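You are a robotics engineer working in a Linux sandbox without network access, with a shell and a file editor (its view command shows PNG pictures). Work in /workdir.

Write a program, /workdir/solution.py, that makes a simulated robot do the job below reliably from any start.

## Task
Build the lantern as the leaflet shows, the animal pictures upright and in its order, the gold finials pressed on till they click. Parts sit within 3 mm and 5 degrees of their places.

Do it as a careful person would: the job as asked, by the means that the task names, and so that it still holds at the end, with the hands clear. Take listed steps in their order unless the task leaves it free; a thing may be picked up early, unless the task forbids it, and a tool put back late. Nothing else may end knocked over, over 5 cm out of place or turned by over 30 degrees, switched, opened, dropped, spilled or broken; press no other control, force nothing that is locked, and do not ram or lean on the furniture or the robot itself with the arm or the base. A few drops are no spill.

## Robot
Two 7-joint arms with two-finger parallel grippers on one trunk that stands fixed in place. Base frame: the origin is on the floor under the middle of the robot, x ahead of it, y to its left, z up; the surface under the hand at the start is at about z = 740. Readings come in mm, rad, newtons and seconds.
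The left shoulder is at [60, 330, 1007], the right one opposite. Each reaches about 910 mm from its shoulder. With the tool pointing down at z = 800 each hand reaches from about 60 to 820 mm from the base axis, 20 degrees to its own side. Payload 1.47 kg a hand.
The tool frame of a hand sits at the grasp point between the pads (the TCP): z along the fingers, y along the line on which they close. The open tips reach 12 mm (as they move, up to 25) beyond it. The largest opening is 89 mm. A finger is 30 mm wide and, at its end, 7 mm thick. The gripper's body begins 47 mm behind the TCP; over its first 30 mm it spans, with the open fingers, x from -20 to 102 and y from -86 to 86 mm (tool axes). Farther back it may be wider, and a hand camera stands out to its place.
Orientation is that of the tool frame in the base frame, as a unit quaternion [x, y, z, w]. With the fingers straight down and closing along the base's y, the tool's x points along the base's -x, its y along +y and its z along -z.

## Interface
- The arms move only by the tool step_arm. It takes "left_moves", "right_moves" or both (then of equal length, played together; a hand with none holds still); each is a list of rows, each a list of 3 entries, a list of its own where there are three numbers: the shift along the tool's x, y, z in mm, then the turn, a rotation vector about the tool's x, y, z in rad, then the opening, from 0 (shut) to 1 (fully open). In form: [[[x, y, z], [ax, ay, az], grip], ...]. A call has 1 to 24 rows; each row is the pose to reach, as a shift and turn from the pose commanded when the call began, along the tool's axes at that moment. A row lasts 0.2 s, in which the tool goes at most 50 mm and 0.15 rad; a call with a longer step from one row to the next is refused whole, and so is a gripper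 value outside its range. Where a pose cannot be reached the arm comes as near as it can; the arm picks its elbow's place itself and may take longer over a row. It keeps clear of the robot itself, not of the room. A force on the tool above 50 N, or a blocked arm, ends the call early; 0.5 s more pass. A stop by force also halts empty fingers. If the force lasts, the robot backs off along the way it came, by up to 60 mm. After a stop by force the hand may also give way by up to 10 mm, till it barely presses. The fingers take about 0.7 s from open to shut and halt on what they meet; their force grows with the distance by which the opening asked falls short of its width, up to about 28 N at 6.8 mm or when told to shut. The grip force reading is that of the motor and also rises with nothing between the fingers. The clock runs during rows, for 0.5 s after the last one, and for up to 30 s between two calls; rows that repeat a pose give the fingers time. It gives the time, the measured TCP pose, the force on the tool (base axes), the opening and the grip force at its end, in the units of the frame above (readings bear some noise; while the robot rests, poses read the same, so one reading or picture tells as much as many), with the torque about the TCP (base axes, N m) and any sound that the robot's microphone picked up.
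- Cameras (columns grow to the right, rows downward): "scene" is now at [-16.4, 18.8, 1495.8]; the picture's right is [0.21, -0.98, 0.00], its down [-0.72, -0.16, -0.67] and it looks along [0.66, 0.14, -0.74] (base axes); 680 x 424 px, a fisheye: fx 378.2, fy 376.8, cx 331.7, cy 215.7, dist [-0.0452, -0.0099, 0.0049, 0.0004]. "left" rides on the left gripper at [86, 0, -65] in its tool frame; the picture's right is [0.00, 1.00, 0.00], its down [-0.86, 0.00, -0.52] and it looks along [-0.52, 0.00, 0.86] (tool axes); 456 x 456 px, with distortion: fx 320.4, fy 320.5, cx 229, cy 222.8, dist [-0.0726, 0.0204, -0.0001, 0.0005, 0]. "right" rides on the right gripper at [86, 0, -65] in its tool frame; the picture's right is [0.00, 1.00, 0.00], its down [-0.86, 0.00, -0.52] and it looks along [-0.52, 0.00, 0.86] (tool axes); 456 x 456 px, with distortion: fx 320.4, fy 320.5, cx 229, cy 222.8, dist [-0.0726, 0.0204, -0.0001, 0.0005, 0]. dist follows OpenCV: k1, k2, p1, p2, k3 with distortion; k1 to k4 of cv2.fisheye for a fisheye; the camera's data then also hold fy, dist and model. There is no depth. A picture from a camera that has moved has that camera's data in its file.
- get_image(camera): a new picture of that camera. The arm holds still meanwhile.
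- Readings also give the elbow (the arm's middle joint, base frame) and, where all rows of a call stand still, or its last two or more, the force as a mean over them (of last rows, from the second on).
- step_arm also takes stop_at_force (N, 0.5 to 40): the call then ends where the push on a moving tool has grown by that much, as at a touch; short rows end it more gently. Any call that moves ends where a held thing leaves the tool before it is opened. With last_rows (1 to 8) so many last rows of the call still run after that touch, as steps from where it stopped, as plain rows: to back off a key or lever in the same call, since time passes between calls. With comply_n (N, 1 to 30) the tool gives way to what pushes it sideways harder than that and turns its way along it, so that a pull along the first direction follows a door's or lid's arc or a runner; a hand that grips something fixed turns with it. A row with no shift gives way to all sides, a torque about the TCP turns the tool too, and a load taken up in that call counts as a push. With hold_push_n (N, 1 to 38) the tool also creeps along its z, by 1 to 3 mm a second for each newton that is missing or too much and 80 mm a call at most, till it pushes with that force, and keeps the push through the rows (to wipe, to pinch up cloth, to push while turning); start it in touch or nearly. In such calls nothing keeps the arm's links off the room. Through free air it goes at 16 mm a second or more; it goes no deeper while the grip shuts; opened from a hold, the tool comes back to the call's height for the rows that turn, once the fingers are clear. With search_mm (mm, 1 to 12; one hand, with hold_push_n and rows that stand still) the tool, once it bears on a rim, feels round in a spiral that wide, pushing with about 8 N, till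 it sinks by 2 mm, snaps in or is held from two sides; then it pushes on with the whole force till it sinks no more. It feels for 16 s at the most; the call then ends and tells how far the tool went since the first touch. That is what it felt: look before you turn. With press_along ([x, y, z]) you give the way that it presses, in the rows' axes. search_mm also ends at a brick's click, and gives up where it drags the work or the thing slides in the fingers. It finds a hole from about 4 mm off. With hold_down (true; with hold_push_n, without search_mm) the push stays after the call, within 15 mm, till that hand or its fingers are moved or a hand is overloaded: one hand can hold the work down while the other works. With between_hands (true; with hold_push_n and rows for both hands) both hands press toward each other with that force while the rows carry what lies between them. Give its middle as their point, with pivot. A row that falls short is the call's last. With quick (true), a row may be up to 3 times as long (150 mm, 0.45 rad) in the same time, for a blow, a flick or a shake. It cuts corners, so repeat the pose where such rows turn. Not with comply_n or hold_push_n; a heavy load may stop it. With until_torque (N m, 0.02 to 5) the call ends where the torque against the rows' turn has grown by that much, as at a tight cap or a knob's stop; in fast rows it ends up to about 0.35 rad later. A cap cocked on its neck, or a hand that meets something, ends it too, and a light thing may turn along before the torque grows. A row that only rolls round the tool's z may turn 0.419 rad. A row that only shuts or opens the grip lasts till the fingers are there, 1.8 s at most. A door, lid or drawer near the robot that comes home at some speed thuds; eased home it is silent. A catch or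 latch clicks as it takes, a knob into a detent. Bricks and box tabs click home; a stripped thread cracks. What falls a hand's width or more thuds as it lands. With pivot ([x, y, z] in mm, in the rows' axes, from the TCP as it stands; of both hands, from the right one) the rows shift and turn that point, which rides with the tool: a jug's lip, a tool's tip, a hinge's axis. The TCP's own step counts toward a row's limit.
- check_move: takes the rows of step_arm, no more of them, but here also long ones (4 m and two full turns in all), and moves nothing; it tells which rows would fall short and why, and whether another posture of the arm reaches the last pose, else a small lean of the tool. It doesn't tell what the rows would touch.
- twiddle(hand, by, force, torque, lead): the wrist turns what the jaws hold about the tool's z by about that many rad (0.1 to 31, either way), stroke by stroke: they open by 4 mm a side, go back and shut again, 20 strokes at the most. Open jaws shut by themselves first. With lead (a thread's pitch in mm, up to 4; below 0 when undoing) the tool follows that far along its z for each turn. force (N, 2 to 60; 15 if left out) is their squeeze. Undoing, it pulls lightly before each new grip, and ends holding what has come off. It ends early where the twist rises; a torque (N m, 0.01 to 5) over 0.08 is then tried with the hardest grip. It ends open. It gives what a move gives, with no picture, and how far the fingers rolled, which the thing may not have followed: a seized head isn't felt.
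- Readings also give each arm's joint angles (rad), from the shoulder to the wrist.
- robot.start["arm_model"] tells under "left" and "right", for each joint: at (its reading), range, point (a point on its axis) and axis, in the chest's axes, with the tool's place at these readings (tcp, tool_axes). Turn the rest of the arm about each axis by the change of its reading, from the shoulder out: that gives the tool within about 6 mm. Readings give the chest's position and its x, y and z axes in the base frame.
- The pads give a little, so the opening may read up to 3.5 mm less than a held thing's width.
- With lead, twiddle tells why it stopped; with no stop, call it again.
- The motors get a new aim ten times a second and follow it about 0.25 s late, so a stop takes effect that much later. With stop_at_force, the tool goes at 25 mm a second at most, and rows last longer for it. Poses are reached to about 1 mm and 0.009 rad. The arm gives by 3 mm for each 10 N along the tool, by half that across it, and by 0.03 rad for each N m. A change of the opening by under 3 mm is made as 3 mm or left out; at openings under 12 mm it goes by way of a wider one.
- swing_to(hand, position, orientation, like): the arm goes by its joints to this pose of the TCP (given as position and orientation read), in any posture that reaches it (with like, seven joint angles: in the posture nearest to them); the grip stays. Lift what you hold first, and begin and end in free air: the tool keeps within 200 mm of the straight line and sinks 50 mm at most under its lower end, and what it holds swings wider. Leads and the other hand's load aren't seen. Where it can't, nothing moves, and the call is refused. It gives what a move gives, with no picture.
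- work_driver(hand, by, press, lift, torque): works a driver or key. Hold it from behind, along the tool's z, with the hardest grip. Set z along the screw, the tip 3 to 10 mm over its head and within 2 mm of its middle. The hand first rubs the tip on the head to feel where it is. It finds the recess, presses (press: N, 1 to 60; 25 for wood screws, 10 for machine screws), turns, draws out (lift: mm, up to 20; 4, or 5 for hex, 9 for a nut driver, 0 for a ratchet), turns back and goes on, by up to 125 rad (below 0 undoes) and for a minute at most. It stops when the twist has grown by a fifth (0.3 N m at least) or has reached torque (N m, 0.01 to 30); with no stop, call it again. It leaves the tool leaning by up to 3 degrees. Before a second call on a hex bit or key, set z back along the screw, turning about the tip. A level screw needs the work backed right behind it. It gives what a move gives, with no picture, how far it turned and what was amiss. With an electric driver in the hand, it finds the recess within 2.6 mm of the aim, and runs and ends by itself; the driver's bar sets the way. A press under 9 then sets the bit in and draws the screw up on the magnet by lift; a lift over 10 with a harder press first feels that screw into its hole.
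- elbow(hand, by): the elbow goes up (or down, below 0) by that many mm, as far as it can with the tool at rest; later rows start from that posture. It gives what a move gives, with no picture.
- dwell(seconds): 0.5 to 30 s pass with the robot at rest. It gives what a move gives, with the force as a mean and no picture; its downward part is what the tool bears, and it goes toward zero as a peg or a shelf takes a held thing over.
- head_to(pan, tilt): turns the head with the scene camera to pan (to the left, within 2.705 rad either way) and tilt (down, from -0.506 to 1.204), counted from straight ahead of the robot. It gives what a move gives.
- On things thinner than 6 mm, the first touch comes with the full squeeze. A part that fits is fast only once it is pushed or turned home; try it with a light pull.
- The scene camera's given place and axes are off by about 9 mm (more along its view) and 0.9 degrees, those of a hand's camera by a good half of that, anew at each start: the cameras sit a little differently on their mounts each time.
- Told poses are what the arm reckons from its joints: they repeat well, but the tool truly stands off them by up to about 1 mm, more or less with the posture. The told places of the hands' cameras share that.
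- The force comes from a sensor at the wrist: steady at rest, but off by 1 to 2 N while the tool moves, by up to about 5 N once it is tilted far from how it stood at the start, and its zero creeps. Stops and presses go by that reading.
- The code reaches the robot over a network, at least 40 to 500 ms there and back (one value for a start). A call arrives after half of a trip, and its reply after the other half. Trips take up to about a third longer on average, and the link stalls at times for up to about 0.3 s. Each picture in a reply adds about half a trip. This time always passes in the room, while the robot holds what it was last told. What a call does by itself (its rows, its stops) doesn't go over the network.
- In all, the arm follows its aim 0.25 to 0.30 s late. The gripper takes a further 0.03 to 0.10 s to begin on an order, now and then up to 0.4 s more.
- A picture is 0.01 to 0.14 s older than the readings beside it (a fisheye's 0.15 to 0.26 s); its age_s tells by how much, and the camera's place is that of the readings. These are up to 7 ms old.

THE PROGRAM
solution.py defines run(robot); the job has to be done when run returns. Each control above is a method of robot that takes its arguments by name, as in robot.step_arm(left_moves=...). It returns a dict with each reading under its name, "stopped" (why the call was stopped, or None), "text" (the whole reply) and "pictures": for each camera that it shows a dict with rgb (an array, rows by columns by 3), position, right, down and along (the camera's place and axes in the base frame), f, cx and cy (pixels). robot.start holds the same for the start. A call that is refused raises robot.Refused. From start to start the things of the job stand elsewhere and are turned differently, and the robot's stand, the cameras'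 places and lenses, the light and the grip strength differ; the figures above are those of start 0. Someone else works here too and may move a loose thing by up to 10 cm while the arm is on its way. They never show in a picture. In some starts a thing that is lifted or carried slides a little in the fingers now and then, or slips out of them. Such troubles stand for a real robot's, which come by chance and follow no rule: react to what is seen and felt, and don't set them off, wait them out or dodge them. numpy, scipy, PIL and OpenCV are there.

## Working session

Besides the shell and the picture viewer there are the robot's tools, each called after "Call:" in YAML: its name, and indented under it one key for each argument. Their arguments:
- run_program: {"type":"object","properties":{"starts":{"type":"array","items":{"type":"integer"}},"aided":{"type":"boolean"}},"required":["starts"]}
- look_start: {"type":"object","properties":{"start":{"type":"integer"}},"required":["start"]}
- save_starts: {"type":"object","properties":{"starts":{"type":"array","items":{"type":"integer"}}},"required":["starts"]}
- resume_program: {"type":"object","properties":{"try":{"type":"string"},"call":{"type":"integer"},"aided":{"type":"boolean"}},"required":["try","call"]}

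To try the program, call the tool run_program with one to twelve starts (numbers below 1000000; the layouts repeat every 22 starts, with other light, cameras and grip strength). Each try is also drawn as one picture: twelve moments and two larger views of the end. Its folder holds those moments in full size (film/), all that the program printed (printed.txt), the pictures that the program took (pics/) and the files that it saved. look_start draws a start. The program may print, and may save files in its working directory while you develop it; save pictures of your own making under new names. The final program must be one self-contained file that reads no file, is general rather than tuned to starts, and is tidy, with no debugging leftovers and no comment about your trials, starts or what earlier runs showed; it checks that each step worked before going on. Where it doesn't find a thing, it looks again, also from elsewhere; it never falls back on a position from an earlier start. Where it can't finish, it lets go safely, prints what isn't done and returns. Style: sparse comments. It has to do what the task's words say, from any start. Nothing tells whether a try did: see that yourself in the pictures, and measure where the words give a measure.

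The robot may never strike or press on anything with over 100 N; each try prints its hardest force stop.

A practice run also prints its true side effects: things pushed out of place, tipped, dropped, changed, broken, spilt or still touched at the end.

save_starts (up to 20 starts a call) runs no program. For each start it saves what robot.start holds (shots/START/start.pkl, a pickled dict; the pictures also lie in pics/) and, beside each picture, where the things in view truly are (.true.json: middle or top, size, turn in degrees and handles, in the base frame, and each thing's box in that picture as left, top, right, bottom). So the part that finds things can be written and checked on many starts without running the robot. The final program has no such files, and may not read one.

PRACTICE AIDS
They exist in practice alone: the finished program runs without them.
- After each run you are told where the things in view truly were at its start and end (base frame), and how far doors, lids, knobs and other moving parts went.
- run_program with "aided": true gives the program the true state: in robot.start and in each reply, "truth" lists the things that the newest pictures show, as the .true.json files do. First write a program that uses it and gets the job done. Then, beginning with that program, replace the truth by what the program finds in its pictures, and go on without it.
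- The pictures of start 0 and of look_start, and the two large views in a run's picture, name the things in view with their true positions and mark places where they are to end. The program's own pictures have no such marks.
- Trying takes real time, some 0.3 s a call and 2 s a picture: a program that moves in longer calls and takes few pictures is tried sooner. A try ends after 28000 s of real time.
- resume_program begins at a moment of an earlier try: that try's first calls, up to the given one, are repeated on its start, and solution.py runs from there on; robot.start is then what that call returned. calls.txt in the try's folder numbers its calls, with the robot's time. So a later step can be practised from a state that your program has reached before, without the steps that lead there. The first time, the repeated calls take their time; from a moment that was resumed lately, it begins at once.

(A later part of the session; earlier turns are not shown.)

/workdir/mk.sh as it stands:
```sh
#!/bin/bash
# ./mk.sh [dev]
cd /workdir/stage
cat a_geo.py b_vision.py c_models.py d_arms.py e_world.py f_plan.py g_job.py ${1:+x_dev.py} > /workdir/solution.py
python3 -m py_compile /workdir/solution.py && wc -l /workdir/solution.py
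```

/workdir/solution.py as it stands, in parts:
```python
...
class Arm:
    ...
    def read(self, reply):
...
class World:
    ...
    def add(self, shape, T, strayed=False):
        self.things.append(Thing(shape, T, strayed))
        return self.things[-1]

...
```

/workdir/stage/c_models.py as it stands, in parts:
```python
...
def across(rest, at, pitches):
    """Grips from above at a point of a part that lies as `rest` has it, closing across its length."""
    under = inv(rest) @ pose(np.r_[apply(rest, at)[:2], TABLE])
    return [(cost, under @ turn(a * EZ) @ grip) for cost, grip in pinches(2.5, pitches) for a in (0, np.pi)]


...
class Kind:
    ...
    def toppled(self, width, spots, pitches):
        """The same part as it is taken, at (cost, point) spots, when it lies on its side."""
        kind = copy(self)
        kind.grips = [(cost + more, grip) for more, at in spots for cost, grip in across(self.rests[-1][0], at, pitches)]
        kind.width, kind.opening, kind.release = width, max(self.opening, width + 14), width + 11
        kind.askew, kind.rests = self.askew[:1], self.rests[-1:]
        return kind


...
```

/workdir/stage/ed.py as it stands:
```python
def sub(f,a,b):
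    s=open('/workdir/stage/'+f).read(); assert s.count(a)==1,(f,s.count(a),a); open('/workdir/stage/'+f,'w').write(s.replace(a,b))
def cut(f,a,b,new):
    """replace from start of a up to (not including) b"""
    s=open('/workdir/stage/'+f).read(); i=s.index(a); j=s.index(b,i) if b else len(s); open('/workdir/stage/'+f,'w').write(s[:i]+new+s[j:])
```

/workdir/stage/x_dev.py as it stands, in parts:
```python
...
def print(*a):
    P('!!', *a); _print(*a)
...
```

```bash
cd /workdir && sed -n 1000,1480p solution.py
```

```text
        wood = (np.abs(tones[..., 0] + tones[..., 1]) < 0.19) & (tones[..., 2] > -0.7)
        _, labels = cv2.connectedComponents(cv2.morphologyEx(np.uint8(wood), cv2.MORPH_OPEN, np.ones((7, 7))))
        top = labels == 1 + np.argmax(np.bincount(labels.ravel(), minlength=2)[1:])
        x, y = (np.ma.array(grid[..., k], mask=~top) for k in (0, 1))
        self.low = vec(np.percentile(x.min(1).compressed(), 35), np.percentile(y.min(0).compressed(), 30))
        self.high = vec(np.percentile(x.max(1).compressed(), 90), np.percentile(y.max(0).compressed(), 70))

    def fit(self, views, shape, starts, frame, sigma, reach, without=(), close=False):
        """The best fit, and its pose, from starts that may be off by sigma along and about the axes of a frame."""
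        views = [v for v in views if v.inside(v.project(apply(starts[0], shape.middle)), -60)[0]] or views
        sights = [Sight(v, shape, self.others(*without), close) for v in views]
        found = []
        for start in starts:
            def moved(x):
                return frame @ nudge(x) @ inv(frame) @ start

            fit = Fit(sights, lambda x: [inv(v.T) @ moved(x) for v in views], sigma, reach)
            found.append((fit, moved(fit.x)))
        return max(found, key=lambda f: f[0].score)

    def bears(self, shape, T):
        """Whether a thing at T would lie on one of the others, and not in it or in the table."""
        points = apply(T, skin(shape.blocks, 4))
        return abs(Boxes(self.groups()).gaps(points).min()) < 6 and apply(T, shape.points)[:, 2].min() > TABLE - 4

    def find(self, views, shape, rests, count=1, near=None, leads=None, aloft=False):
        """(score, pose) for up to `count` things of that shape which aren't known yet, the clearest first.

        Things that are `aloft` lie on others, and so at any height and slope.
        """
        groups = self.groups()
        taken = Boxes(groups)

        def allowed(points):
            free = self.on_table(points)
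            for base in (t for t in self.things if t.shape is BASE):
                free &= (np.abs(apply(inv(base.T), points)[:, :2]).max(1) > 78) | aloft
            return free & (near is None or np.hypot(*(points - near[0]).T[:2]) < near[1])

        searches = [Search(view, shape, rests, groups) for view in views]
        hints = []
        for search in searches[:leads]:
            for _, T in distinct(shape, search.candidates(allowed))[:count + 5]:
                contrast, share = np.array([s.correlate(T, 3)[:2] for s in searches]).T
                hints.append((contrast @ share / (share.sum() + 0.1), T))
        rated = []
        for contrast, T in distinct(shape, hints)[:count + 4]:
            sigma = (10, 10, 10, 0.15, 0.15, 0.2) if aloft else (10, 10, 0, 0, 0, 0.2)
            fit, T = self.fit(views, shape, [T], pose(apply(T, shape.middle)), sigma,
                              6 * max(s.shrink for s in searches))
            middle = apply(T, [shape.middle])
            borne = not aloft or self.bears(shape, T)
            if contrast > 0.1 and allowed(middle)[0] and taken.gaps(middle).min() > 6 - 3 * aloft and borne:
                rated.append((contrast * fit.score, T))
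        return [found for found in distinct(shape, rated)[:count] if found[0] > 0.05]

    def find_strays(self, views, kind, count, near=None):
        """Add up to `count` parts, however they have come to rest."""
        found = [f for rests in kind.rests for f in self.find(views, kind.shape, rests, count, near)]
        for lift in (14, 28) if not kind.thin else ():
            rests = [raised(T, lift) for T in kind.rests[-1]]
            found += [(0.8 * score, T) for score, T in self.find(views, kind.shape, rests, count, near, aloft=True)]
        found = [T for score, T in distinct(kind.shape, found)[:count] if not near or score > 0.1]
        # Only its flame tells which way round a lying candle is.
        if kind.shape is CANDLE and found and tilt_of(found[0]) > 1:
            found = [max((found[0], end_for_end(found[0], CANDLE.middle)),
                         key=lambda T: sum(view.shade('gold', apply(T, FLAME)) for view in views))]
        return [self.add(kind.shape, T, True) for T in found]

    def survey(self, views):
        """Add what stands around the base, the large things first so that they explain their pictures."""
        def place(shape, rests, count=1, leads=None):
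            return [self.add(shape, T) for _, T in self.find(views, shape, rests, count, leads=leads)]

        leaning = [level((0, 0, TABLE), rad(a)) @ turn(rad(31) * EY) for a in range(-15, 16, 5)]
        for leaflet in place(LEAFLET, leaning, leads=1):
            self.add(PROP, level(pos(leaflet.T), yaw_of(leaflet.T)))
        for shape in (CARTON, PAD):
            place(shape, standing(0, np.pi, 12), leads=1)
        for _, T in self.find(views, POST_ROW, standing(9, np.pi, 24), leads=4):
            self.add(RACK, shift(z=TABLE - T[2, 3]) @ T)
            for x in POST_SLOTS:
                self.add(POST, T @ shift(x))
        panes = [pane for name in ('dog', 'bear', 'cat', 'rabbit')
                 for pane in place(PANES[name], standing(6, np.pi, 12))]
        for a, b in combinations(panes, 2):
            if abs(norm(a.middle - b.middle) - PANE_SPACING) < 15:
                self.add(STAND, level(np.r_[(a.middle + b.middle)[:2] / 2, TABLE], heading(a.middle - b.middle)))
        for frame in place(FRAME, standing(16, np.pi / 2, 6)):
            self.add(REST, shift(z=TABLE - frame.T[2, 3]) @ frame.T)
        for name, count in (('roof', 1), ('candle', 1), ('rail', 4), ('finial', 4)):
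            place(KINDS[name].shape, KINDS[name].rests[0], count)


# ---------------------------------------------------------------- planning

HOVER = 75.0
LOOK = 25.0


class Hold:
    """An arm with one grip on a part that is, or counts as being, at the pose T."""

    def __init__(self, cost, arm, grip, T):
        self.cost, self.arm, self.grip, self.T = cost, arm, grip, T

    @property
    def tool(self):
        return self.T @ self.grip


class Room:
    """What the arms have to keep clear of just now, and the ways that this leaves them."""

    def __init__(self, world, arms, groups):
        # A wall runs past the table's right edge, and past the elbow where that stands over its shoulder.
        side = min(world.low[1] - 35, arms[1].chain.shoulder[1] - 135)
        wall = block((-500, 1500), (side - 200, side), (0, 2500))
        self.world, self.arms, self.groups = world, arms, groups
        self.boxes = Boxes(groups + [([wall], np.eye(4))])

    def gaps(self, arm, q, points, radii, enough):
        """Distances of the arm and of the points on its hand from the things; and of those points from the table."""
        T, joints, _ = arm.chain.forward(q)
        points = apply(T, points)
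        limbs = np.array([joints[3], (joints[3] + joints[4]) / 2, joints[4], joints[6], apply(T, -240 * EZ)])
        thick = vec(122, 90, 70, 55, 60)
        return (np.r_[self.boxes.gaps(points, radii, enough), self.boxes.gaps(limbs, thick, enough),
                      (limbs[:, 2] - thick).min() - TABLE], (points[:, 2] - radii).min() - TABLE)

    def stance(self, arm, T, gap, rise):
        """The cost of coming down to the tool pose T from `rise` above it."""
        points, radii = hand_points(gap, 6)
        if (apply(T, points)[:, 2] - radii).min() < TABLE + 0.7:
            return np.inf
        q, cost = arm.chain.posture(raised(T, rise)), 0.0
        for height in (rise, rise / 2, 15, 0):
            q = None if q is None else arm.chain.solve(raised(T, height), q)
            if q is None or abs(q[6]) > arm.chain.high[6] - 0.1:
                return np.inf
            gaps = self.gaps(arm, q, points, radii, 12)[0]
            if gaps.min() < 0.3:
                return np.inf
            cost = max(cost, (above(10 - gaps) ** 2).sum() / 25 + 6 * above(0.85 - q[3]))
        return cost

    def hold(self, kind, arm, grip, T, rise=None):
        """The best way to take a part at T or, coming from `rise` above, to put it there."""
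        gap, best = kind.release if rise else kind.opening, Hold(np.inf, arm, grip, T)
        for (cost, askew), S in product(kind.askew[:1] if rise else kind.askew, kind.turns):
            if cost < best.cost:
                there = T @ askew @ S
                lift = TABLE + 1.2 - apply(there @ grip, hand_points(gap, 6)[0])[:, 2].min()
                there = raised(there, lift) if 0 < lift < (2 if rise else 6 * bool(cost)) else there
                cost += self.stance(arm, there @ grip, gap, rise or HOVER)
                best = Hold(cost, arm, grip, there) if cost < best.cost else best
        return best

    def holds(self, kind, T, rise=None, failed=()):
        """All the workable holds at T, the cheapest first."""
        found = []
        for (cost, grip), arm in product(kind.grips, self.arms):
            found.append(self.hold(kind, arm, grip, T, rise))
            found[-1].cost += cost / 2 + sum(0.7 + 2 * (h.grip is grip) for h in failed if h.arm is arm)
        return sorted((h for h in found if h.cost < np.inf), key=lambda h: h.cost)

    def match(self, kind, holds, T, rise=None, bound=np.inf):
        """The cheapest of the holds that also works at T: the cost of both, that hold and the one at T."""
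        best = bound, None, None
        for hold in holds:
            if hold.cost < best[0]:
                other = self.hold(kind, hold.arm, hold.grip, T, rise)
                if hold.cost + other.cost < best[0]:
                    best = hold.cost + other.cost, hold, other
        return best

    def spots(self, kind):
        """Poses in which a part can be set down on the table for a while, those between the arms first."""
        grid = np.array([(x, y, TABLE + 10) for x in np.arange(90, 400, 50) + self.world.low[0]
                         for y in np.arange(self.world.low[1] + 200, self.world.high[1] - 200, 50)])
        grid = grid[self.boxes.distances(grid).min(0) > norm(kind.shape.points.max(0)[:2]) + 45]
        grid = grid[np.argsort(np.hypot(grid[:, 0] - 400, grid[:, 1]))[:12]]
        return [[shift(x, y) @ rest for rest in kind.rests[0]] for x, y, _ in grid]

    def relay(self, kind, takes, puts):
        """The cost and the four holds for going by way of the table."""
        best = np.inf, None
        for n, poses in enumerate(self.spots(kind)):
            if best[0] < takes[0].cost + puts[0].cost + 2 + 2 * n:
                break
            for T in poses:
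                second, put, again = self.match(kind, puts[:4], T, None, best[0] - takes[0].cost)
                if put:
                    first, take, down = self.match(kind, takes[:4], T, HOVER, best[0] - second)
                    best = (first + second, [take, down, again, put]) if take else best
        return best

    def passing(self, kind, giver, receiver):
        """The two holds for passing a part from one hand's grip to the other's."""
        yaw = np.pi / 2 * np.sign(giver.arm.chain.shoulder[1]) - heading(apply(giver.grip, -200 * EZ))
        options = []
        for x, z in product((400, 460), (180,) if kind.thin else (180, 240)):
            give = Hold(0.0, giver.arm, giver.grip, level((x, 0, TABLE + z), yaw))
            give.cost = max(self.stance(giver.arm, give.tool @ shift(z=-back), kind.opening, 20) for back in (0, HOVER))
            beside = Room(self.world, self.arms, self.groups + [(hand_blocks(kind.release), give.tool)])
            options.append([give, beside.hold(kind, receiver.arm, receiver.grip, give.T)])
        return min(options, key=lambda pair: pair[0].cost + pair[1].cost)

    def handover(self, kind, takes, puts):
        """The cost and the holds for passing a pane, held or taken by its end, to the other hand and maybe back."""
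        best = np.inf, None
        for take, put in product(takes, puts):
            if take.cost + put.cost < best[0] and (take.arm.part or take.grip[0, 3] > 25):
                helper = [Hold(0.0, arm, END_GRIP, None) for arm in self.arms if arm not in (take.arm, put.arm)]
                hands = [take, *helper, put]
                holds = [take, *(h for a, b in zip(hands, hands[1:]) for h in self.passing(kind, a, b)), put]
                cost = sum(h.cost for h in holds) + 4 * len(helper)
                best = (cost, holds) if cost < best[0] else best
        return best

    def touch(self, point, leans=(0,), near=None):
        """The cost, arm and tool pose for setting the shut fingertips on a point, leaning outward if need be."""
        tips, options = hand_points(0, 6)[0], []
        for arm, lean, spin in product(self.arms, leans, rad(np.arange(0, 360, 30))):
            out = point - arm.chain.shoulder
            T = turn(rad(lean) * unit(cross(out, EZ))) @ from_above((0, 0, 0), heading(out) + spin)
            ends = apply(T, tips)
            T = shift(*(point - ends[ends[:, 2] < ends[:, 2].min() + 0.1].mean(0))) @ T
            cost = lean / 10 + abs(np.sin(spin)) - np.cos(spin) / 4 + 2 * (arm is not near)
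            options.append((cost + self.stance(arm, T, 0, 50), arm, T))
        return min(options, key=lambda option: option[0])

    def drag(self, kind, part):
        """The arm, tool pose and shift for sliding a low part, with the fingertips on it, to where a grip gets at it."""
        points = apply(part.T, skin(part.shape.blocks, 4))
        top = np.r_[apply(part.T, part.shape.blocks[0].mean(0))[:2], points[:, 2].max()]
        cost, arm, T = self.touch(top, (0, 20, 35, 50))
        if cost == np.inf or top[2] > TABLE + 55:
            return None
        tight, options = min(self.boxes.gaps(points).min(), 1) - 2, []
        along = heading(part.T[:3, 0 if part.shape is RAIL else 2])
        for length, a in product((20, 50, 90, 140), along + rad(np.arange(0, 360, 30))):
            way = length * vec(np.cos(a), np.sin(a), 0)
            steps = [way * s for s in np.linspace(0, 1, length // 8 + 1)[1:]]
            if (self.world.on_table(points + way, 30).all() and
                    all(self.boxes.gaps(points + step).min() > tight and
                        self.stance(arm, shift(*step) @ T, 0, 0) < np.inf for step in steps)):
                holds = self.holds(kind, shift(*way) @ part.T)
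                far = norm((top + way - arm.chain.shoulder)[:2])
                options.append((holds[0].cost + length / 50 if holds else 100 + abs(far - 500), way))
        return (arm, T, min(options, key=lambda option: option[0])[1]) if options else None

    def vantage(self, arm, point, distance, lean=0.0, side=0.0, spin=0.0):
        """A tool pose from which the camera looks at the point; `side` and `spin` count from straight outward."""
        out = point - arm.chain.shoulder
        side += heading(out)
        for back, more in sorted(product((0, 12, 25, 40), range(-120, 121, 30)), key=lambda c: c[0] + abs(c[1]) / 2):
            R = rot(lean * cross(EZ, vec(np.cos(side), np.sin(side), 0)) + rad(back) * unit(cross(out, EZ)))
            camera = pose(point, R) @ from_above((0, 0, 0), heading(out) + spin + rad(more)) @ turn(np.pi / 2 * EZ)
            T = camera @ shift(z=-distance) @ inv(MOUNT)
            q = arm.chain.posture(T)
            if q is not None and q[3] > 0.75 and self.gaps(arm, q, *hand_points(89, 20), 40)[0].min() > 20:
                return T
        return None

    def aside(self, arm, hover, gap):
        """A list with a free pose beside the hover from which to look, or an empty one."""
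        inward = np.sign(hover[:3, 1] @ (arm.chain.shoulder - pos(hover)))
        options = [(raised(hover @ shift(y=45 * inward * side), up), up / 15 - side / 2)
                   for up, side in product((0, 40, 80), (1, -1))]
        cost, T = min(((cost + 2 * self.stance(arm, T, gap, 0), T) for T, cost in options), key=lambda o: o[0])
        return [T] if cost < 12 else []

    def lifts(self, arm, T, q):
        """Straight ways up from T, or back along the tool: for each its end and the postures on it."""
        inward = unit((arm.chain.shoulder - pos(T)) * (1, 1, 0))
        found = [(T, [q])]
        for height in (60, 130, 200):
            for way in (EZ, EZ + 0.3 * inward, EZ + 0.6 * inward, EZ - T[:3, 2]):
                top, postures = shift(*(height / way[2] * way)) @ T, [q]
                for S in between(T, top, 20) if arm.chain.posture(top) is not None else ():
                    postures.append(None if postures[-1] is None else arm.chain.solve(S, postures[-1]))
                if len(postures) > 1 and postures[-1] is not None:
                    found.append((top, postures))
        return found

    def route(self, arm, goal, load):
        """A way to the goal: the pose to rise to, the postures to swing through and the pose to sink from."""
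        points, radii = hand_points(round(arm.opening), 20)
        points, radii = np.vstack([points, load]), np.r_[radii, np.zeros(len(load))]

        def clearance(postures):
            found = (self.gaps(arm, q, points, radii, 30) for q in postures)
            return min(min(gaps.min(), table) for gaps, table in found)

        def ends(T, q):
            """The roomiest lift to each height, and how much tighter it is than T itself."""
            here, best = min(clearance([q]), 10), {}
            for top, postures in self.lifts(arm, T, q):
                height, room = round(top[2, 3] - T[2, 3]), clearance(postures)
                if room > min(here, 2) - 1 and above(here - room) < best.get(height, (np.inf,))[0] - 1:
                    best[height] = above(here - room), top, postures[-1]
            return here, best

        last = arm.chain.posture(goal)
        if last is None:
            raise Trouble('out of reach for the %s arm' % arm.name)
        if self.gaps(arm, last, *hand_points(round(arm.opening), 6), 10)[0].min() < -2:
            raise Trouble('no room for the %s arm' % arm.name)
        (start, ups), (end, downs) = ends(arm.aim, arm.q), ends(goal, last)
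        hubs = [arm.chain.posture(from_above(arm.chain.shoulder + (ahead, -inward * arm.chain.shoulder[1], 130), 0))
                for ahead, inward in ((370, 0.3), (470, 0))]
        best = -np.inf, None
        for hub, (up, down) in product([None] + hubs, sorted(product(ups, downs), key=sum)):
            (loss, A, first), (more, B, _) = ups[up], downs[down]
            postures = [first, arm.chain.posture(B)]
            if hub is not None:
                postures.insert(1, np.r_[hub[:6], (first[6] + postures[1][6]) / 2])
            room = clearance(np.vstack([np.linspace(a, b, 2 + int(np.abs(a - b).max() / 0.05))
                                        for a, b in zip(postures, postures[1:])]))
            if room > min(start, end, 7) - 1 and room - 2 * max(loss, more) > best[0] + 1:
                best = room - 2 * max(loss, more), (A, postures, B)
            if best[0] > 20:
                break
        if best[1] is None:
            raise Trouble('no free way for the %s arm' % arm.name)
        return best[1]


def plan(world, arms, kind, parts, places):
    """Which of the parts to bring to one of the places, and the holds on its way: two for each carry."""
    rooms = {part: Room(world, arms, world.groups(part)) for part in parts}
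    takes = ({arm.part: [Hold(0.0, arm, arm.grip, arm.part.T)] for arm in arms if arm.part} or
             {part: rooms[part].holds(kind, part.T, failed=part.failed) for part in parts})
    parts = sorted((p for p in takes if takes[p]), key=lambda p: takes[p][0].cost)
    best, rise = (np.inf, None), max(kind.entry + LOOK, HOVER)
    for part, T in product(parts, places):
        cost, take, put = rooms[part].match(kind, takes[part], T, rise, best[0])
        best = (cost, (part, [take, put])) if take else best
    if best[0] > (30 if kind.shape in (POST, FRAME) else 7):
        for part, T in product(parts, places):
            puts = rooms[part].holds(kind, T, rise)
            by_way = rooms[part].handover if kind.thin else rooms[part].relay
            cost, holds = by_way(kind, takes[part], puts) if puts else (np.inf, None)
            if holds:
                best = min(best, (cost + 4, (part, holds)), key=lambda option: option[0])
                break
    if best[1] is None:
        raise Unreachable()
    return best[1]


# ---------------------------------------------------------------- looking and getting about

PARKS = {'left': from_above((260, 540, 1100), rad(45)), 'right': from_above((400, -330, 1100), 0)}
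OVERVIEW = {'left': ((-200, 450), (60, 420), (100, 90), (-200, 70)), 'right': ((-190, -350), (70, -330))}
WRIST = block(55, 55, (-330, -190))


class Worker:
    def __init__(self, robot):
        self.bot, self.world = Bot(robot), World()
        self.cameras = {name: Camera() for name in ('scene', 'left', 'right')}
        self.unexplored = [([block(2000, 2000, (0, 170))], shift(z=TABLE))]
        self.base, self.built = None, {}

    def look(self, arm=None):
        """A view from an arm's camera or, without one, from the head."""
        name = arm.name if arm else 'scene'
        self.bot.call('dwell', seconds=0.5)
        picture = self.bot.call('get_image', camera=name)['pictures'][name]
        axes = np.column_stack([picture[key] for key in ('right', 'down', 'along')])
        told = arm.at @ MOUNT if arm else pose(picture['position'], rot(rotvec(axes)))
        hands = [(finger_blocks(a.gap + 2.8 * bool(a.part)) + BODY * (a is not arm), a.at) for a in self.bot.arms]
        return View(picture, told, self.cameras[name], hands)

    def room(self, arm, *without):
        other = self.bot.other(arm)
        return Room(self.world, self.bot.arms, self.world.groups(arm.part, *without) + self.unexplored +
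                    [(hand_blocks(other.gap) + [WRIST], other.at)])

    def go(self, arm, goal):
        distance, bend = apart(arm.aim, goal)
        if distance > 10 or bend > 0.06:
            load = apply(arm.part.T, skin(arm.part.shape.blocks, 12)) if arm.part else np.zeros((0, 3))
            A, postures, B = self.room(arm).route(arm, goal, apply(inv(arm.at), np.vstack([load, load - 18 * EZ])))
            if A is not arm.aim:
                arm.move(A, within=5)
            steps = [q for a, b in zip(postures, postures[1:])
                     for q in np.linspace(a, b, 2 + int(np.abs(a - b)[:6].max() / 0.9))[1:]]
            for q in steps[:-1]:
                arm.swing(arm.chain.forward(q)[0], q)
            arm.swing(B, steps[-1])
        if apart(arm.aim, goal)[0] > 2:
            arm.move(goal)

    def park(self, arm):
        self.go(arm, PARKS[arm.name])

    def travel(self, arm, goal):
        other = self.bot.other(arm)
        if not other.part:
            self.park(other)
        self.go(arm, goal)

    def views_of(self, arm, *aims):
        """Views from those of the vantages that the arm can get to."""
        views = []
        for aim in aims:
            T = self.room(arm).vantage(arm, *aim)
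            try:
                if T is not None:
                    self.travel(arm, T)
                    arm.jaws(FULL_GAP)
                    views.append(self.look(arm))
            except Lost:
                raise
            except Trouble as trouble:
                print('skipped a view:', trouble)
        return views

    def overview(self, arm):
        middle = (self.world.low + self.world.high) / 2
        return self.views_of(arm, *[(np.r_[middle + spot, TABLE], 450) for spot in OVERVIEW[arm.name]])

    def scene(self):
        for arm in self.bot.arms:
            self.park(arm)
        return self.look()

    def calibrate(self, arm, views):
        """Find how the camera sits on the hand, from the open fingertips and from the base seen from all round."""
        middle, ring = pos(self.base.T) + DECK * EZ, rad(vec(0, 72, 144, -144, -72))
        views = views + self.views_of(arm, *[(middle + 45 * vec(np.sin(a), np.cos(a), 0), 320, rad(20), a, spin)
                                             for a, spin in zip(ring, rad(vec(0, 70, 130, -130, -70)))])
        camera, sigma = self.cameras[arm.name], (5, 5, 8, 0.008, 0.008, 0.008)
        tips = [Sight(view, OPEN_TIPS) for view in views[-4:]]
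        for sight in tips:
            sight.screens = Boxes([(KNUCKLES, sight.view.told @ inv(MOUNT))])

        def mounted(x):
            camera.fix = nudge(x)
            return [inv(MOUNT @ camera.fix)] * len(tips)

        first = max((Fit(tips, mounted, sigma, reach, vec(0, 0, z)) for z, reach in product((-8, 0, 8), (15, 30))),
                    key=lambda fit: fit.score).x
        mounted(first)
        views = [v for v in views if v.inside(v.project(middle), 20)[0]]
        starts = [shift(x, y) @ self.base.T for x, y in product((-30, 0, 30), repeat=2)]
        B = self.world.fit(views, BASE, starts, pose(middle), (10, 10, 0, 0, 0, 0.2), 22, [self.base])[1]

        def poses(x):
            base, offsets = B @ level(x[6:9], x[9]), x[10:].reshape(-1, 3)
            return mounted(x) + [inv(shift(*off) @ view.T) @ base for view, off in zip(views, offsets)]

        for reach in (15, 7, 5):
            fit = Fit(tips + [Sight(view, BASE) for view in views], poses,
                      sigma + (3, 3, 0.6, 0.01) + (0.35,) * 3 * len(views), reach, first)
            first = fit.x
        if len(views) < 3 or fit.score < 0.7:
            raise Trouble('the %s camera does not show the base clearly' % arm.name)
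        camera.fix, self.base.T = nudge(fit.x[:6]), B @ level((fit.x[6], fit.x[7], 0), fit.x[9])

    def find_base(self, views):
        for view in views:
            for score, T in self.world.find([view], BASE, standing(0, np.pi / 2, 6)):
                if score > 0.2:
                    return level(pos(T), wrap(yaw_of(T), np.pi / 2))
        raise Trouble('the base is not to be seen')

    def survey(self):
        self.bot.call('head_to', pan=0.15, tilt=0.85)
        self.world.find_table(self.look())
        views = [self.scene()]
        self.world.find_table(views[0])
        self.world.things, self.base = [], None
        for arm in self.bot.arms:
            own = self.overview(arm)
            views += own
            self.base = self.base or self.world.add(BASE, self.find_base(views))
            self.calibrate(arm, own)
```

```bash
cd /workdir && sed -n 1480,1970p solution.py
```

```text
            self.calibrate(arm, own)
        head = views[0]
        head.camera.fix = nudge(Fit([Sight(head, BASE)], lambda x: [inv(head.told @ nudge(x)) @ self.base.T],
                                    (5, 5, 8, 0.012, 0.012, 0.012), 22).x)
        self.world.find_table(head)
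        self.world.survey(views)
        self.built, self.unexplored = {self.base: np.eye(4)}, []

    def loose(self, kind):
        return [t for t in self.world.things if t.shape is kind.shape and t not in self.built]

    def views_around(self, point):
        point = np.r_[point[:2], TABLE]
        arm = min((a for a in self.bot.arms if not a.part), key=lambda a: norm(point - a.chain.shoulder))
        return self.views_of(arm, (point, 420), (point, 420, rad(20), np.pi / 2))

    def sweep(self):
        """Look all over the table for the parts that aren't known."""
        views = [self.scene()] + [view for arm in self.bot.arms if not arm.part for view in self.overview(arm)]
        for kind in KINDS.values():
            missing = len(kind.places) - sum(t.shape is kind.shape for t in self.world.things)
            if missing > 0:
                self.world.find_strays(views, kind, missing)

    def seek(self, kind, part):
        """Look for a part that went astray: first around where it was, then all over the table."""
        self.world.things.remove(part)
        views = self.views_around(part.middle)
        found = views and self.world.find_strays(views, kind, 1, (part.middle, 160))
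        if not found:
            self.sweep()
        elif norm(found[0].middle - part.middle) < 20:
            found[0].failed = part.failed

    def fit_lantern(self, views, B, reach):
        """Fit the base and the posts, or the frame once that is on; gives the fit and the pose of the base."""
        top = [t for t in self.built if t.shape is FRAME]
        self.shift_lantern(B)
        pairs = list(product(views, top or [t for t in self.built if t.shape in (BASE, POST)]))
        fit = Fit([Sight(view, t.shape, self.world.others(t), bool(top)) for view, t in pairs],
                  lambda x: [inv(view.T) @ B @ level(x[:3], x[3]) @ self.built[t] for view, t in pairs],
                  (3, 3, 0.5, 0.015), reach)
        return fit, B @ level(fit.x[:3], fit.x[3])

    def seek_lantern(self):
        views, things = self.views_around(pos(self.base.T)), self.world.things
        mark = next((t for t in self.built if t.shape is FRAME), self.base)
        rests = standing(self.built[mark][2, 3], np.pi / 2, 6)
        self.world.things = [t for t in things if t not in self.built]
        try:
            found = self.world.find(views, mark.shape, rests, 1, (mark.middle, 130))
        finally:
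            self.world.things = things
        starts = [self.base.T] + [level((*pos(T)[:2], TABLE), wrap(yaw_of(T), np.pi / 2)) for _, T in found]
        self.shift_lantern(max((self.fit_lantern(views, B, 15) for B in starts), key=lambda f: f[0].score)[1])

    def shift_lantern(self, B):
        for thing, place in self.built.items():
            thing.T = raised(B, TABLE - B[2, 3]) @ place

    def sharpen(self, views, part, T):
        """Of the level poses around T, the one at which most of the part's edges show."""
        sights = [Sight(view, part.shape, self.world.others(part), True) for view in views]
        shifts = apply(turn(yaw_of(views[-1].T) * EZ), np.mgrid[-4:4.1:0.4, -8:8.1:0.4, :1].reshape(3, -1).T)
        middle = pose(apply(T, part.shape.middle))
        turned = [middle @ turn(rad(a) * EZ) @ inv(middle) @ T for a in (0, -2, 2)]
        shown = np.array([sum(sight.evidence(S, shifts) for sight in sights) for S in turned])
        a, k = np.unravel_index(np.argmax(shown), shown.shape)
        return shift(*shifts[k]) @ turned[a]

    def refine(self, views, part, starts, frame, sigma, reach=22):
        """A rough fit and then a close one; gives how well the part shows, and its pose."""
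        rough, T = self.world.fit(views, part.shape, starts, frame, sigma, reach, [part])
        fit, T = self.world.fit(views, part.shape, [self.sharpen(views, part, T)], frame, np.array(sigma) / 3, 3,
                                [part], True)
        return fit.score * (fit.count >= 20 and rough.score > 0.25), T

    def locate(self, kind, part, views):
        """Measure a loose part, or one in the other hand, from close by."""
        T, middle = part.T, pose(part.middle)
        if any(arm.part is part for arm in self.bot.arms):
            sigma = (2, 1.5, 3, 0.01, 0.06 if kind.thin or kind.shape is CANDLE else 0.01, 0.015)
            score, T = max((self.refine(views, part, [raised(T, -z) for z in np.arange(0, 15, step)],
                                        T @ shift(*kind.shape.middle), sigma, reach)
                            for step, reach in ((7, 22), (4, 10))), key=lambda found: found[0])
        else:
            if kind.thin:
                score, T = self.refine(views, part, [T], T, (3, 4, 0.2, 0.06, 0, 0.1))
                T = level(pos(T), yaw_of(T))
            else:
                other_way = [end_for_end(T, kind.shape.middle)] * int(T[2, 0] > 0.7 and kind.shape is not CANDLE)
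                score, T = self.refine(views, part, [T] + other_way, middle, (6, 6, 0.2, 0, 0, 0.15))
            if part.strayed:
                others = [self.refine(views, part, [T], middle, (8, 8, 8, 0.12, 0.12, 0.15))]
                for rests in kind.rests if kind.shape in (FINIAL, RAIL) else ():
                    starts = [centred(rest, kind.shape, part.middle) for rest in rests]
                    others.append(self.refine(views, part, starts, middle, (6, 6, 0.2, 0, 0, 0.15)))
                others = [o for o in others if apply(o[1], kind.shape.points)[:, 2].min() > TABLE - 3]
                at_rest = any(abs(T[2, 3] - rests[0][2, 3]) < 0.8 for rests in kind.rests)
                score, T = max([(score, T)] + others, key=lambda o: o[0] + 0.18 * (at_rest and o[1] is T))
        if score < (0.52 if kind.thin else 0.4):
            raise Lost(part)
        return T

    def remeasure(self, arm):
        """Show the held part to the other hand's camera, to learn how it has slid or turned in the fingers."""
        part, point = arm.part, vec(420, 0, TABLE + 200)
        self.travel(arm, level(point, heading(point - arm.chain.shoulder) - yaw_of(arm.grip)) @ arm.grip)
        views = self.views_of(self.bot.other(arm), *[(part.middle, 270, rad(a), np.pi, np.pi) for a in (60, 40)])
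        pads = arm.at @ shift(z=15)
        starts = [raised(pads, -z) @ turn(rad(a) * EY) @ inv(pads) @ part.T for z in (0, 8, 16) for a in (0, 10, -10)]
        fit, T = self.world.fit(views, part.shape, starts, pads, (5, 1, 8, 0.01, 0.15, 0.01), 22, [part])
        if fit.score < 0.5:
            raise Trouble('it does not show clearly in the fingers')
        moved = inv(pads) @ T @ inv(part.T) @ pads
        part.T = pads @ pose(pos(moved) * (1, 0, 1), rot(rotvec(moved[:3, :3]) * EY)) @ inv(pads) @ part.T
        arm.grip = inv(part.T) @ arm.at

    def has_slid(self, arm, height, ledge):
        """Whether a held part that bears at that height has slid down in the fingers and is in, not on the ledge."""
        part, ahead = arm.part, unit(cross(arm.at[:3, 1], EZ))
        sight = Sight(self.look(arm), part.shape, self.world.others(part), True)
        along, down = np.mgrid[-2.5:2.6:0.25, -2:2.1:0.25].reshape(2, -1, 1)
        inside, caught = (sight.evidence(part.T, along * ahead - (down + slide) * EZ, 0).max()
                          for slide in (height, above(height - ledge - 1)))
        return inside > 1.1 * caught

    def measure_lantern(self, view):
        """The pose of the base as this view and its arm have it."""
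        fit, B = self.fit_lantern([view], self.base.T, 10)
        if fit.score < 0.35:
            raise Lost(self.base)
        ahead = unit(view.T[:3, 2] * (1, 1, 0))
        depth = (pos(B) - pos(self.base.T)) @ ahead
        # A low camera tells the frame's distance poorly.
        if any(t.shape is FRAME for t in self.built) and view.T[2, 2] > -0.7 and abs(depth) < 3.5:
            B = shift(*(-depth * ahead)) @ B
        self.shift_lantern(B)
        return B

    def shows(self, part, view):
        """Whether the view shows a built-in part at its place."""
        middle = shift(*part.shape.middle)
        goal = self.measure_lantern(view) @ self.built[part]
        sigma = (1, 1, 1, 0.015, 0.015, 0.02)
        fit, T = self.world.fit([view], part.shape, [goal], goal @ middle, sigma, 5, [part], True)
        distance, bend = apart(T @ middle, goal @ middle)
        return fit.score > 0.5 and distance < 2.5 and bend < 0.06


# ---------------------------------------------------------------- building

# A thin edge or a point gets a few mm in between the shut fingertips; if they sink lower than this, nothing is there.
MISSING = -6.5


class Guess:
    """Where an opening may truly lie, counted from its measured place, after the tries that missed it."""

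    spots = np.mgrid[-5:5.1:0.25, -5:5.1:0.25].reshape(2, -1).T

    def __init__(self):
        self.chance = (1 + self.spots ** 2 @ (0.14, 0.22)) ** -3

    def fits(self, offsets, play=1.0):
        return np.exp(-(((self.spots - offsets[..., None, :]) / play) ** 4).sum(-1))

    def best(self):
        return self.spots[np.argmax(self.fits(self.spots) @ self.chance)]

    def missed(self, offset, end):
        """`end` is 1 or -1 where the part bore on that end of its x axis, else 0."""
        self.chance *= 1 - 0.9 * self.fits(offset)
        if end:
            self.chance *= np.where(end * (offset - self.spots)[:, 0] > 0.6, 1, 0.1)

    def met_chamfer(self, offset, met):
        near = self.fits(offset, 2.5)
        self.chance *= 0.15 + (near if met else 1 - near)


class Builder(Worker):
    def take(self, kind, part, hold, planned):
        """Take the part, which the hold expects to be at the pose `planned`."""
        arm, giver, relative = hold.arm, self.bot.other(hold.arm), inv(planned) @ hold.T
        part.failed.append(hold)
        hover, views = raised(part.T @ relative @ hold.grip, HOVER), []
        # One view from above shows neither the face of a pane nor how a stray part leans.
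        aside = self.room(arm).aside(arm, hover, kind.opening) if kind.thin or part.strayed else []
        arm.jaws(min(arm.opening, kind.opening))
        for stop in aside + [hover]:
            self.travel(arm, stop)
            arm.jaws(kind.opening)
            views.append(self.look(arm))
        T = self.locate(kind, part, views)
        distance, bend = apart(part.T @ relative @ hold.grip, T @ relative @ hold.grip)
        tool = T @ relative @ hold.grip
        if giver.part is not part:
            part.T = part.home = T
            if distance > 15 or bend > 0.25 or self.room(arm, part).stance(arm, tool, kind.opening, HOVER) == np.inf:
                raise Remeasured('it lies otherwise than it seemed')
        arm.move(raised(tool, HOVER - 12), step=6)
        if arm.feel(tool, 5, 5):
            arm.withdraw(60 * EZ)
            raise Trouble('the fingers met something on their way down')
        arm.jaws(0)
        wedged = tilt_of(relative) > 0.1 and 1.5 < arm.gap - kind.width < 8
        if abs(arm.gap - kind.width) > 1.5 + kind.width / 15 and not wedged:
            arm.jaws(kind.opening)
            arm.withdraw(HOVER * EZ)
            raise Trouble('the fingers missed it')
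        gripped = T if wedged else T @ relative
        gripped = raised(gripped, (apply(T, kind.shape.middle) - apply(gripped, kind.shape.middle))[2])
        off = inv(tool) @ arm.at
        arm.part, arm.width, part.failed, part.strayed = part, arm.gap, [], False
        arm.grip = inv(gripped) @ tool @ pose(pos(off) * (1, 0, 1), rot(rotvec(off[:3, :3]) * EY))
        if giver.part is part:
            giver.let_go(kind.opening)
            giver.withdraw(-HOVER * giver.at[:3, 2])
        arm.withdraw(HOVER * EZ)
        if wedged:
            self.fetch_out(kind, arm)

    def fetch_out(self, kind, arm):
        self.put_aside(kind, arm, self.room(arm).spots(kind))
        raise Remeasured('it had to be fetched out to get a better grip')

    def lower(self, arm, goal, height, force):
        """Bring the held part down on its goal from a height till it bears; gives how far above the goal it is."""
        tool = goal @ arm.grip
        start = raised(arm.at, above(tool[2, 3] + height + 9 - arm.at[2, 3]))
        arm.send([start] + between(start, raised(tool, height + 9), 8) + [raised(tool, height + h) for h in (7, 5)])
        arm.feel(raised(tool, -10), force, 2.5 if height > 70 else 1.3)
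        return arm.part.T[2, 3] - goal[2, 3]

    def bearing_end(self, arm):
        """Lean a little on a part that has caught: 1 or -1 for the end of its x axis that bears, else 0."""
        force, moment = arm.force, arm.moment
        arm.feel(raised(arm.aim, -4), 15, 2)
        push = max(arm.force[2] - force[2], 2)
        point = pos(arm.at) + 1000 * cross(EZ, arm.moment - moment) / push
        end = apply(inv(arm.part.T), point)[0]
        return np.sign(end) * (abs(end) > 20)

    def feel_in(self, kind, arm, goal, ledge, push):
        """Lower the held part to its goal, trying around it while it catches on the ledge; gives its height."""
        guess, height, looked, flat = Guess(), arm.part.T[2, 3] - goal[2, 3] - 9, np.inf, kind.entry
        for _ in range(6 if kind.thin else 20):
            offset = guess.best()
            height = self.lower(arm, goal @ shift(*offset), height, push)
            if kind.shape is POST and height > 0.6 * ledge:
                flat = max(flat, height)
                guess.met_chamfer(offset, height < flat - 0.7)
                if height < flat - 0.7:
                    arm.feel(raised(arm.at, -height - 10), 8, 1.3)
                    height = arm.part.T[2, 3] - goal[2, 3]
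            if height < 0.6 * ledge:
                return height
            if height < kind.may_slide and abs(height - looked) > 3:
                if self.has_slid(arm, height, ledge):
                    return height
                looked = height
            guess.missed(offset, self.bearing_end(arm) if kind.shape is RAIL else 0)
        arm.withdraw(LOOK * EZ)
        raise Jammed('it does not go in')

    def set_down(self, kind, arm, T):
        part = arm.part
        self.travel(arm, raised(T, 45) @ arm.grip)
        self.feel_in(kind, arm, T, 14, 3.5)
        arm.let_go(kind.release)
        part.T = T
        arm.withdraw(HOVER * EZ)

    def put_aside(self, kind, arm, spots):
        """Put the held part down on the first of the spots where that works; a spot is a list of poses."""
        room = self.room(arm)
        for poses in spots[:5]:
            hold = min((room.hold(kind, arm, arm.grip, T, HOVER) for T in poses), key=lambda h: h.cost)
            try:
                if hold.cost < 10:
                    return self.set_down(kind, arm, hold.T)
            except Lost:
                raise
            except Trouble as trouble:
                print('putting it down:', trouble)
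        raise Trouble('there is no place to put it down')

    def seat(self, kind, arm, place):
        """Feel the held part into its place and let go; tells whether it surely went all the way."""
        part = arm.part
        self.travel(arm, raised(self.base.T @ place, kind.entry + LOOK) @ arm.grip)
        goal = self.measure_lantern(self.look(arm)) @ place
        try:
            height = self.feel_in(kind, arm, goal, kind.ledge, kind.push)
            if height > 2.5:
                arm.feel(raised(arm.at, -height - 12), 12, 2.5)
                height = part.T[2, 3] - goal[2, 3]
        except Lost:
            print('it slipped out over its place')
            height = np.inf
        arm.let_go(kind.release)
        self.built[part], part.T = place, self.base.T @ place
        arm.withdraw(HOVER * EZ)
        return abs(height) < 2.5

    def press(self, part, near, forces, clicks):
        """Press on a built-in part with the shut fingertips, harder each time, till there is one more click.

        Gives the arm that did it, and how far the part then stands above its place.
        """
        low, high = max(part.shape.blocks, key=lambda b: b[1, 2])
        top = apply(part.T, np.r_[(low + high)[:2] / 2, high[2]])
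        cost, arm, T = Room(self.world, self.bot.arms, self.world.groups(part)).touch(top, near=near)
        if cost == np.inf:
            raise Trouble('the fingertips cannot get at it')
        arm.jaws(0)
        self.travel(arm, raised(T, 40))
        height = 25
        for force in (*forces, 0):
            arm.send([raised(arm.at, 3), raised(T, height + 10), raised(T, height + 7), raised(T, height + 5)])
            arm.feel(raised(T, -9), 3, 2.5)
            height = arm.at[2, 3] - T[2, 3]
            if not force or height < MISSING or self.bot.clicks > clicks:
                break
            arm.feel(raised(arm.at, -50), force, 2)
        arm.withdraw(50 * EZ)
        return arm, height

    def drag(self, kind):
        """Slide one of the loose parts to where it can be gripped."""
        for part in self.loose(kind):
            lies = TOPPLED[kind.shape] if self.is_toppled(part) else kind
            found = Room(self.world, self.bot.arms, self.world.groups(part)).drag(lies, part)
            if found:
                arm, T, way = found
                arm.jaws(0)
                self.travel(arm, raised(T, 40))
                arm.feel(raised(T, -9), 3, 2.5)
                start = raised(arm.at, -4)
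                arm.send([start] + between(start, shift(*way) @ start, 5), stop_at_force=20)
                arm.withdraw(50 * EZ)
                part.T = shift(*way) @ part.T
                return self.seek(kind, part)

    def secure(self, kind, part, arm, sure, clicks):
        """Check a part that has been let go at its place, and press it home where that is needed."""
        if part not in self.built:
            return
        if kind.shape is FINIAL:
            arm, height = self.press(part, arm, (15, 25, 35, 40), clicks)
        elif self.shows(part, self.look(arm)) and sure:
            return
        else:
            arm, height = self.press(part, arm, (10,), self.bot.clicks)
        if MISSING < height < 3.5:
            self.measure_lantern(self.look(arm))
            if kind.shape is FINIAL and self.bot.clicks == clicks:
                print('a finial was pressed as hard as can be, but was not heard to click')
            return
        del self.built[part]
        part.T = raised(part.T, height)
        raise Trouble('it stands too high') if height > 0 else Lost(part)

    def vacant(self, kind):
        taken = [place for part, place in self.built.items() if part.shape is kind.shape]
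        return [place for place in kind.places if all(apart(place, other)[0] > 10 for other in taken)]

    def is_toppled(self, part):
        """Whether the part lies on its side, or is held as it was taken from there."""
        grips = [arm.grip for arm in self.bot.arms if arm.part is part]
        return part.shape in TOPPLED and (grips[0][2, 2] > -0.6 if grips else tilt_of(part.T) > 1)

    def stand_up(self, kind, part):
        """Take a part that lies on its side, turn it upright and pass it to the other hand."""
        toppled, room = TOPPLED[kind.shape], Room(self.world, self.bot.arms, self.world.groups(part))
        takes = ([Hold(0.0, arm, arm.grip, part.T) for arm in self.bot.arms if arm.part] or
                 room.holds(toppled, part.T, failed=part.failed))
        best = np.inf, None
        for take, (cost, grip) in product(takes, kind.grips):
            if take.cost + cost < best[0]:
                holds = [take, *room.passing(kind, take, Hold(0.0, self.bot.other(take.arm), grip, None))]
                best = min(best, (cost + sum(h.cost for h in holds), holds), key=lambda option: option[0])
        if not takes:
            raise Unreachable()
        take, *passing = best[1] or takes[:1]
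        if not take.arm.part:
            self.take(toppled, part, take, part.T)
        if not passing:
            self.fetch_out(toppled, take.arm)
        give, again = passing
        self.travel(give.arm, give.T @ give.arm.grip)
        self.take(kind, part, again, give.T)

    def install(self, kind):
        """Bring one part to a vacant place; gives what `secure` needs to know."""
        if not self.loose(kind):
            self.sweep()
        if not self.loose(kind):
            raise Trouble('it is not to be seen')
        for part in [arm.part for arm in self.bot.arms if arm.part] or self.loose(kind):
            if self.is_toppled(part):
                self.stand_up(kind, part)
                break
        B = self.base.T
        places = [B @ place for place in self.vacant(kind)]
        part, holds = plan(self.world, self.bot.arms, kind, self.loose(kind), places)
        if not holds[0].arm.part:
            self.take(kind, part, holds[0], part.T)
        for down, again in zip(holds[1::2], holds[2::2]):
            if kind.thin:
                self.travel(down.arm, down.T @ down.arm.grip)
            else:
                self.set_down(kind, down.arm, down.T)
            self.take(kind, part, again, down.T)
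        arm, clicks = holds[-1].arm, self.bot.clicks
        return part, arm, self.seat(kind, arm, inv(B) @ holds[-1].T), clicks

    def recover(self, kind, trouble, tries):
        holder = next((arm for arm in self.bot.arms if arm.part), None)
        if isinstance(trouble, Lost) and trouble.part is self.base:
            self.seek_lantern()
        elif isinstance(trouble, Lost) and not holder:
            self.seek(kind, trouble.part)
        elif holder and isinstance(trouble, Jammed) and (kind.thin or kind.shape is POST) and tries % 4:
            self.remeasure(holder)
        elif holder and tries % 2 == 0:
            self.put_aside(kind, holder, [[holder.part.home]] + ([] if kind.thin else self.room(holder).spots(kind)))
        elif not holder and isinstance(trouble, Unreachable) and tries % 3 == 2:
            self.drag(kind)
        elif not holder and tries == 9:
            self.world.things = [t for t in self.world.things if t not in self.loose(kind)]
            self.sweep()
        elif not holder and tries % 3 == 0 and not isinstance(trouble, Remeasured):
            for part in self.loose(kind):
                self.seek(kind, part)

    def persist(self, name, step, *arguments):
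        """Carry out a step with a kind of part, putting right what goes wrong."""
        last = None
        for tries in range(14):
            try:
                if last:
                    self.recover(KINDS[name], last, tries)
                return step(KINDS[name], *arguments)
            except Trouble as trouble:
                print('%s: %s' % (name, trouble))
                last = trouble
        raise last

    def build(self):
        for last in (False, False, True):
            try:
                self.survey()
                break
            except Trouble as trouble:
                print('survey:', trouble)
                if last:
                    raise
        for name, kind in KINDS.items():
            for _ in range(len(kind.places) + 4):
                if self.vacant(kind):
                    self.persist(name, self.secure, *self.persist(name, self.install))
            if self.vacant(kind):
                raise Trouble('the %s does not stay in its place' % name)

    def leave(self):
        """Put down what is still held, take the hands away and tell what isn't done."""
        for arm in sorted(self.bot.arms, key=lambda a: not a.part):
            try:
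                if arm.part:
                    kind = next(k for k in KINDS.values() if k.shape is arm.part.shape)
                    self.put_aside(kind, arm, [[arm.part.home]] + self.room(arm).spots(kind))
                self.park(arm)
            except Trouble as trouble:
                print('%s arm: %s' % (arm.name, trouble))
        undone = ['%d x %s' % (len(self.vacant(kind)), name) for name, kind in KINDS.items() if self.vacant(kind)]
        print('not built in: ' + ', '.join(undone) if undone else 'the lantern is built')


def run(robot):
    builder = Builder(robot)
    try:
        builder.build()
    except Exception as error:
        print('giving up:', error)
    builder.leave()
```

```bash
cd /workdir/stage && cat > /tmp/e_tidy.py <<'EOF'
from ed import *
sub('c_models.py', """        kind = copy(self)
        kind.grips = [(cost + more, grip) for more, at in spots for cost, grip in across(self.rests[-1][0], at, pitches)]
""", """        kind, rest = copy(self), self.rests[-1][0]
        kind.grips = [(cost + more, grip) for more, at in spots for cost, grip in across(rest, at, pitches)]
""")
sub('f_plan.py', '"""The arm, tool pose and shift for sliding a low part, with the fingertips on it, to where a grip gets at it."""',
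    '"""The arm, tool pose and shift for sliding a low part with the fingertips to where a grip gets at it."""')
EOF
PYTHONPATH=. python3 /tmp/e_tidy.py && cd .. && ./mk.sh && awk 'length>120{print FILENAME": "FNR": "length}' solution.py
cat > /tmp/unused.py <<'EOF'
import ast, collections, re
src = open('/workdir/solution.py').read()
tree = ast.parse(src)
defs = []
for n in ast.walk(tree):
    if isinstance(n, (ast.FunctionDef, ast.ClassDef)):
        defs.append(n.name)
for n in tree.body:
    if isinstance(n, ast.Assign):
        for t in n.targets:
            defs += [x.id for x in ast.walk(t) if isinstance(x, ast.Name)]
    if isinstance(n, (ast.Import, ast.ImportFrom)):
        defs += [a.asname or a.name for a in n.names]
attrs = set()
for n in ast.walk(tree):
    if isinstance(n, ast.Attribute) and isinstance(n.ctx, ast.Store):
        attrs.add(n.attr)
loads = collections.Counter()
for n in ast.walk(tree):
    if isinstance(n, ast.Name) and isinstance(n.ctx, ast.Load): loads[n.id] += 1
    if isinstance(n, ast.Attribute) and isinstance(n.ctx, ast.Load): loads[n.attr] += 1
print('unused defs', [d for d in defs if not loads[d] and not d.startswith('__')])
print('unused attrs', [a for a in attrs if not loads[a]])
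for f in ast.walk(tree):
    if isinstance(f, ast.FunctionDef):
        st = {x.id for x in ast.walk(f) if isinstance(x, ast.Name) and isinstance(x.ctx, ast.Store)} | {a.arg for a in f.args.args}
        ld = {x.id for x in ast.walk(f) if isinstance(x, ast.Name) and isinstance(x.ctx, ast.Load)}
        un = st - ld - {'_', 'self'}
        if un: print(f.name, un)
print(re.findall(r'open\(|pickle|truth|\.json|imwrite|np\.save', src))
EOF
python3 /tmp/unused.py; cp solution.py /workdir/old/solution_v9_clean.py; md5sum solution.py
```

```text
1966 /workdir/solution.py
unused defs ['run']
unused attrs []
[]
ef3f0a9a40c566ef97416d0da6f65c09  solution.py
```

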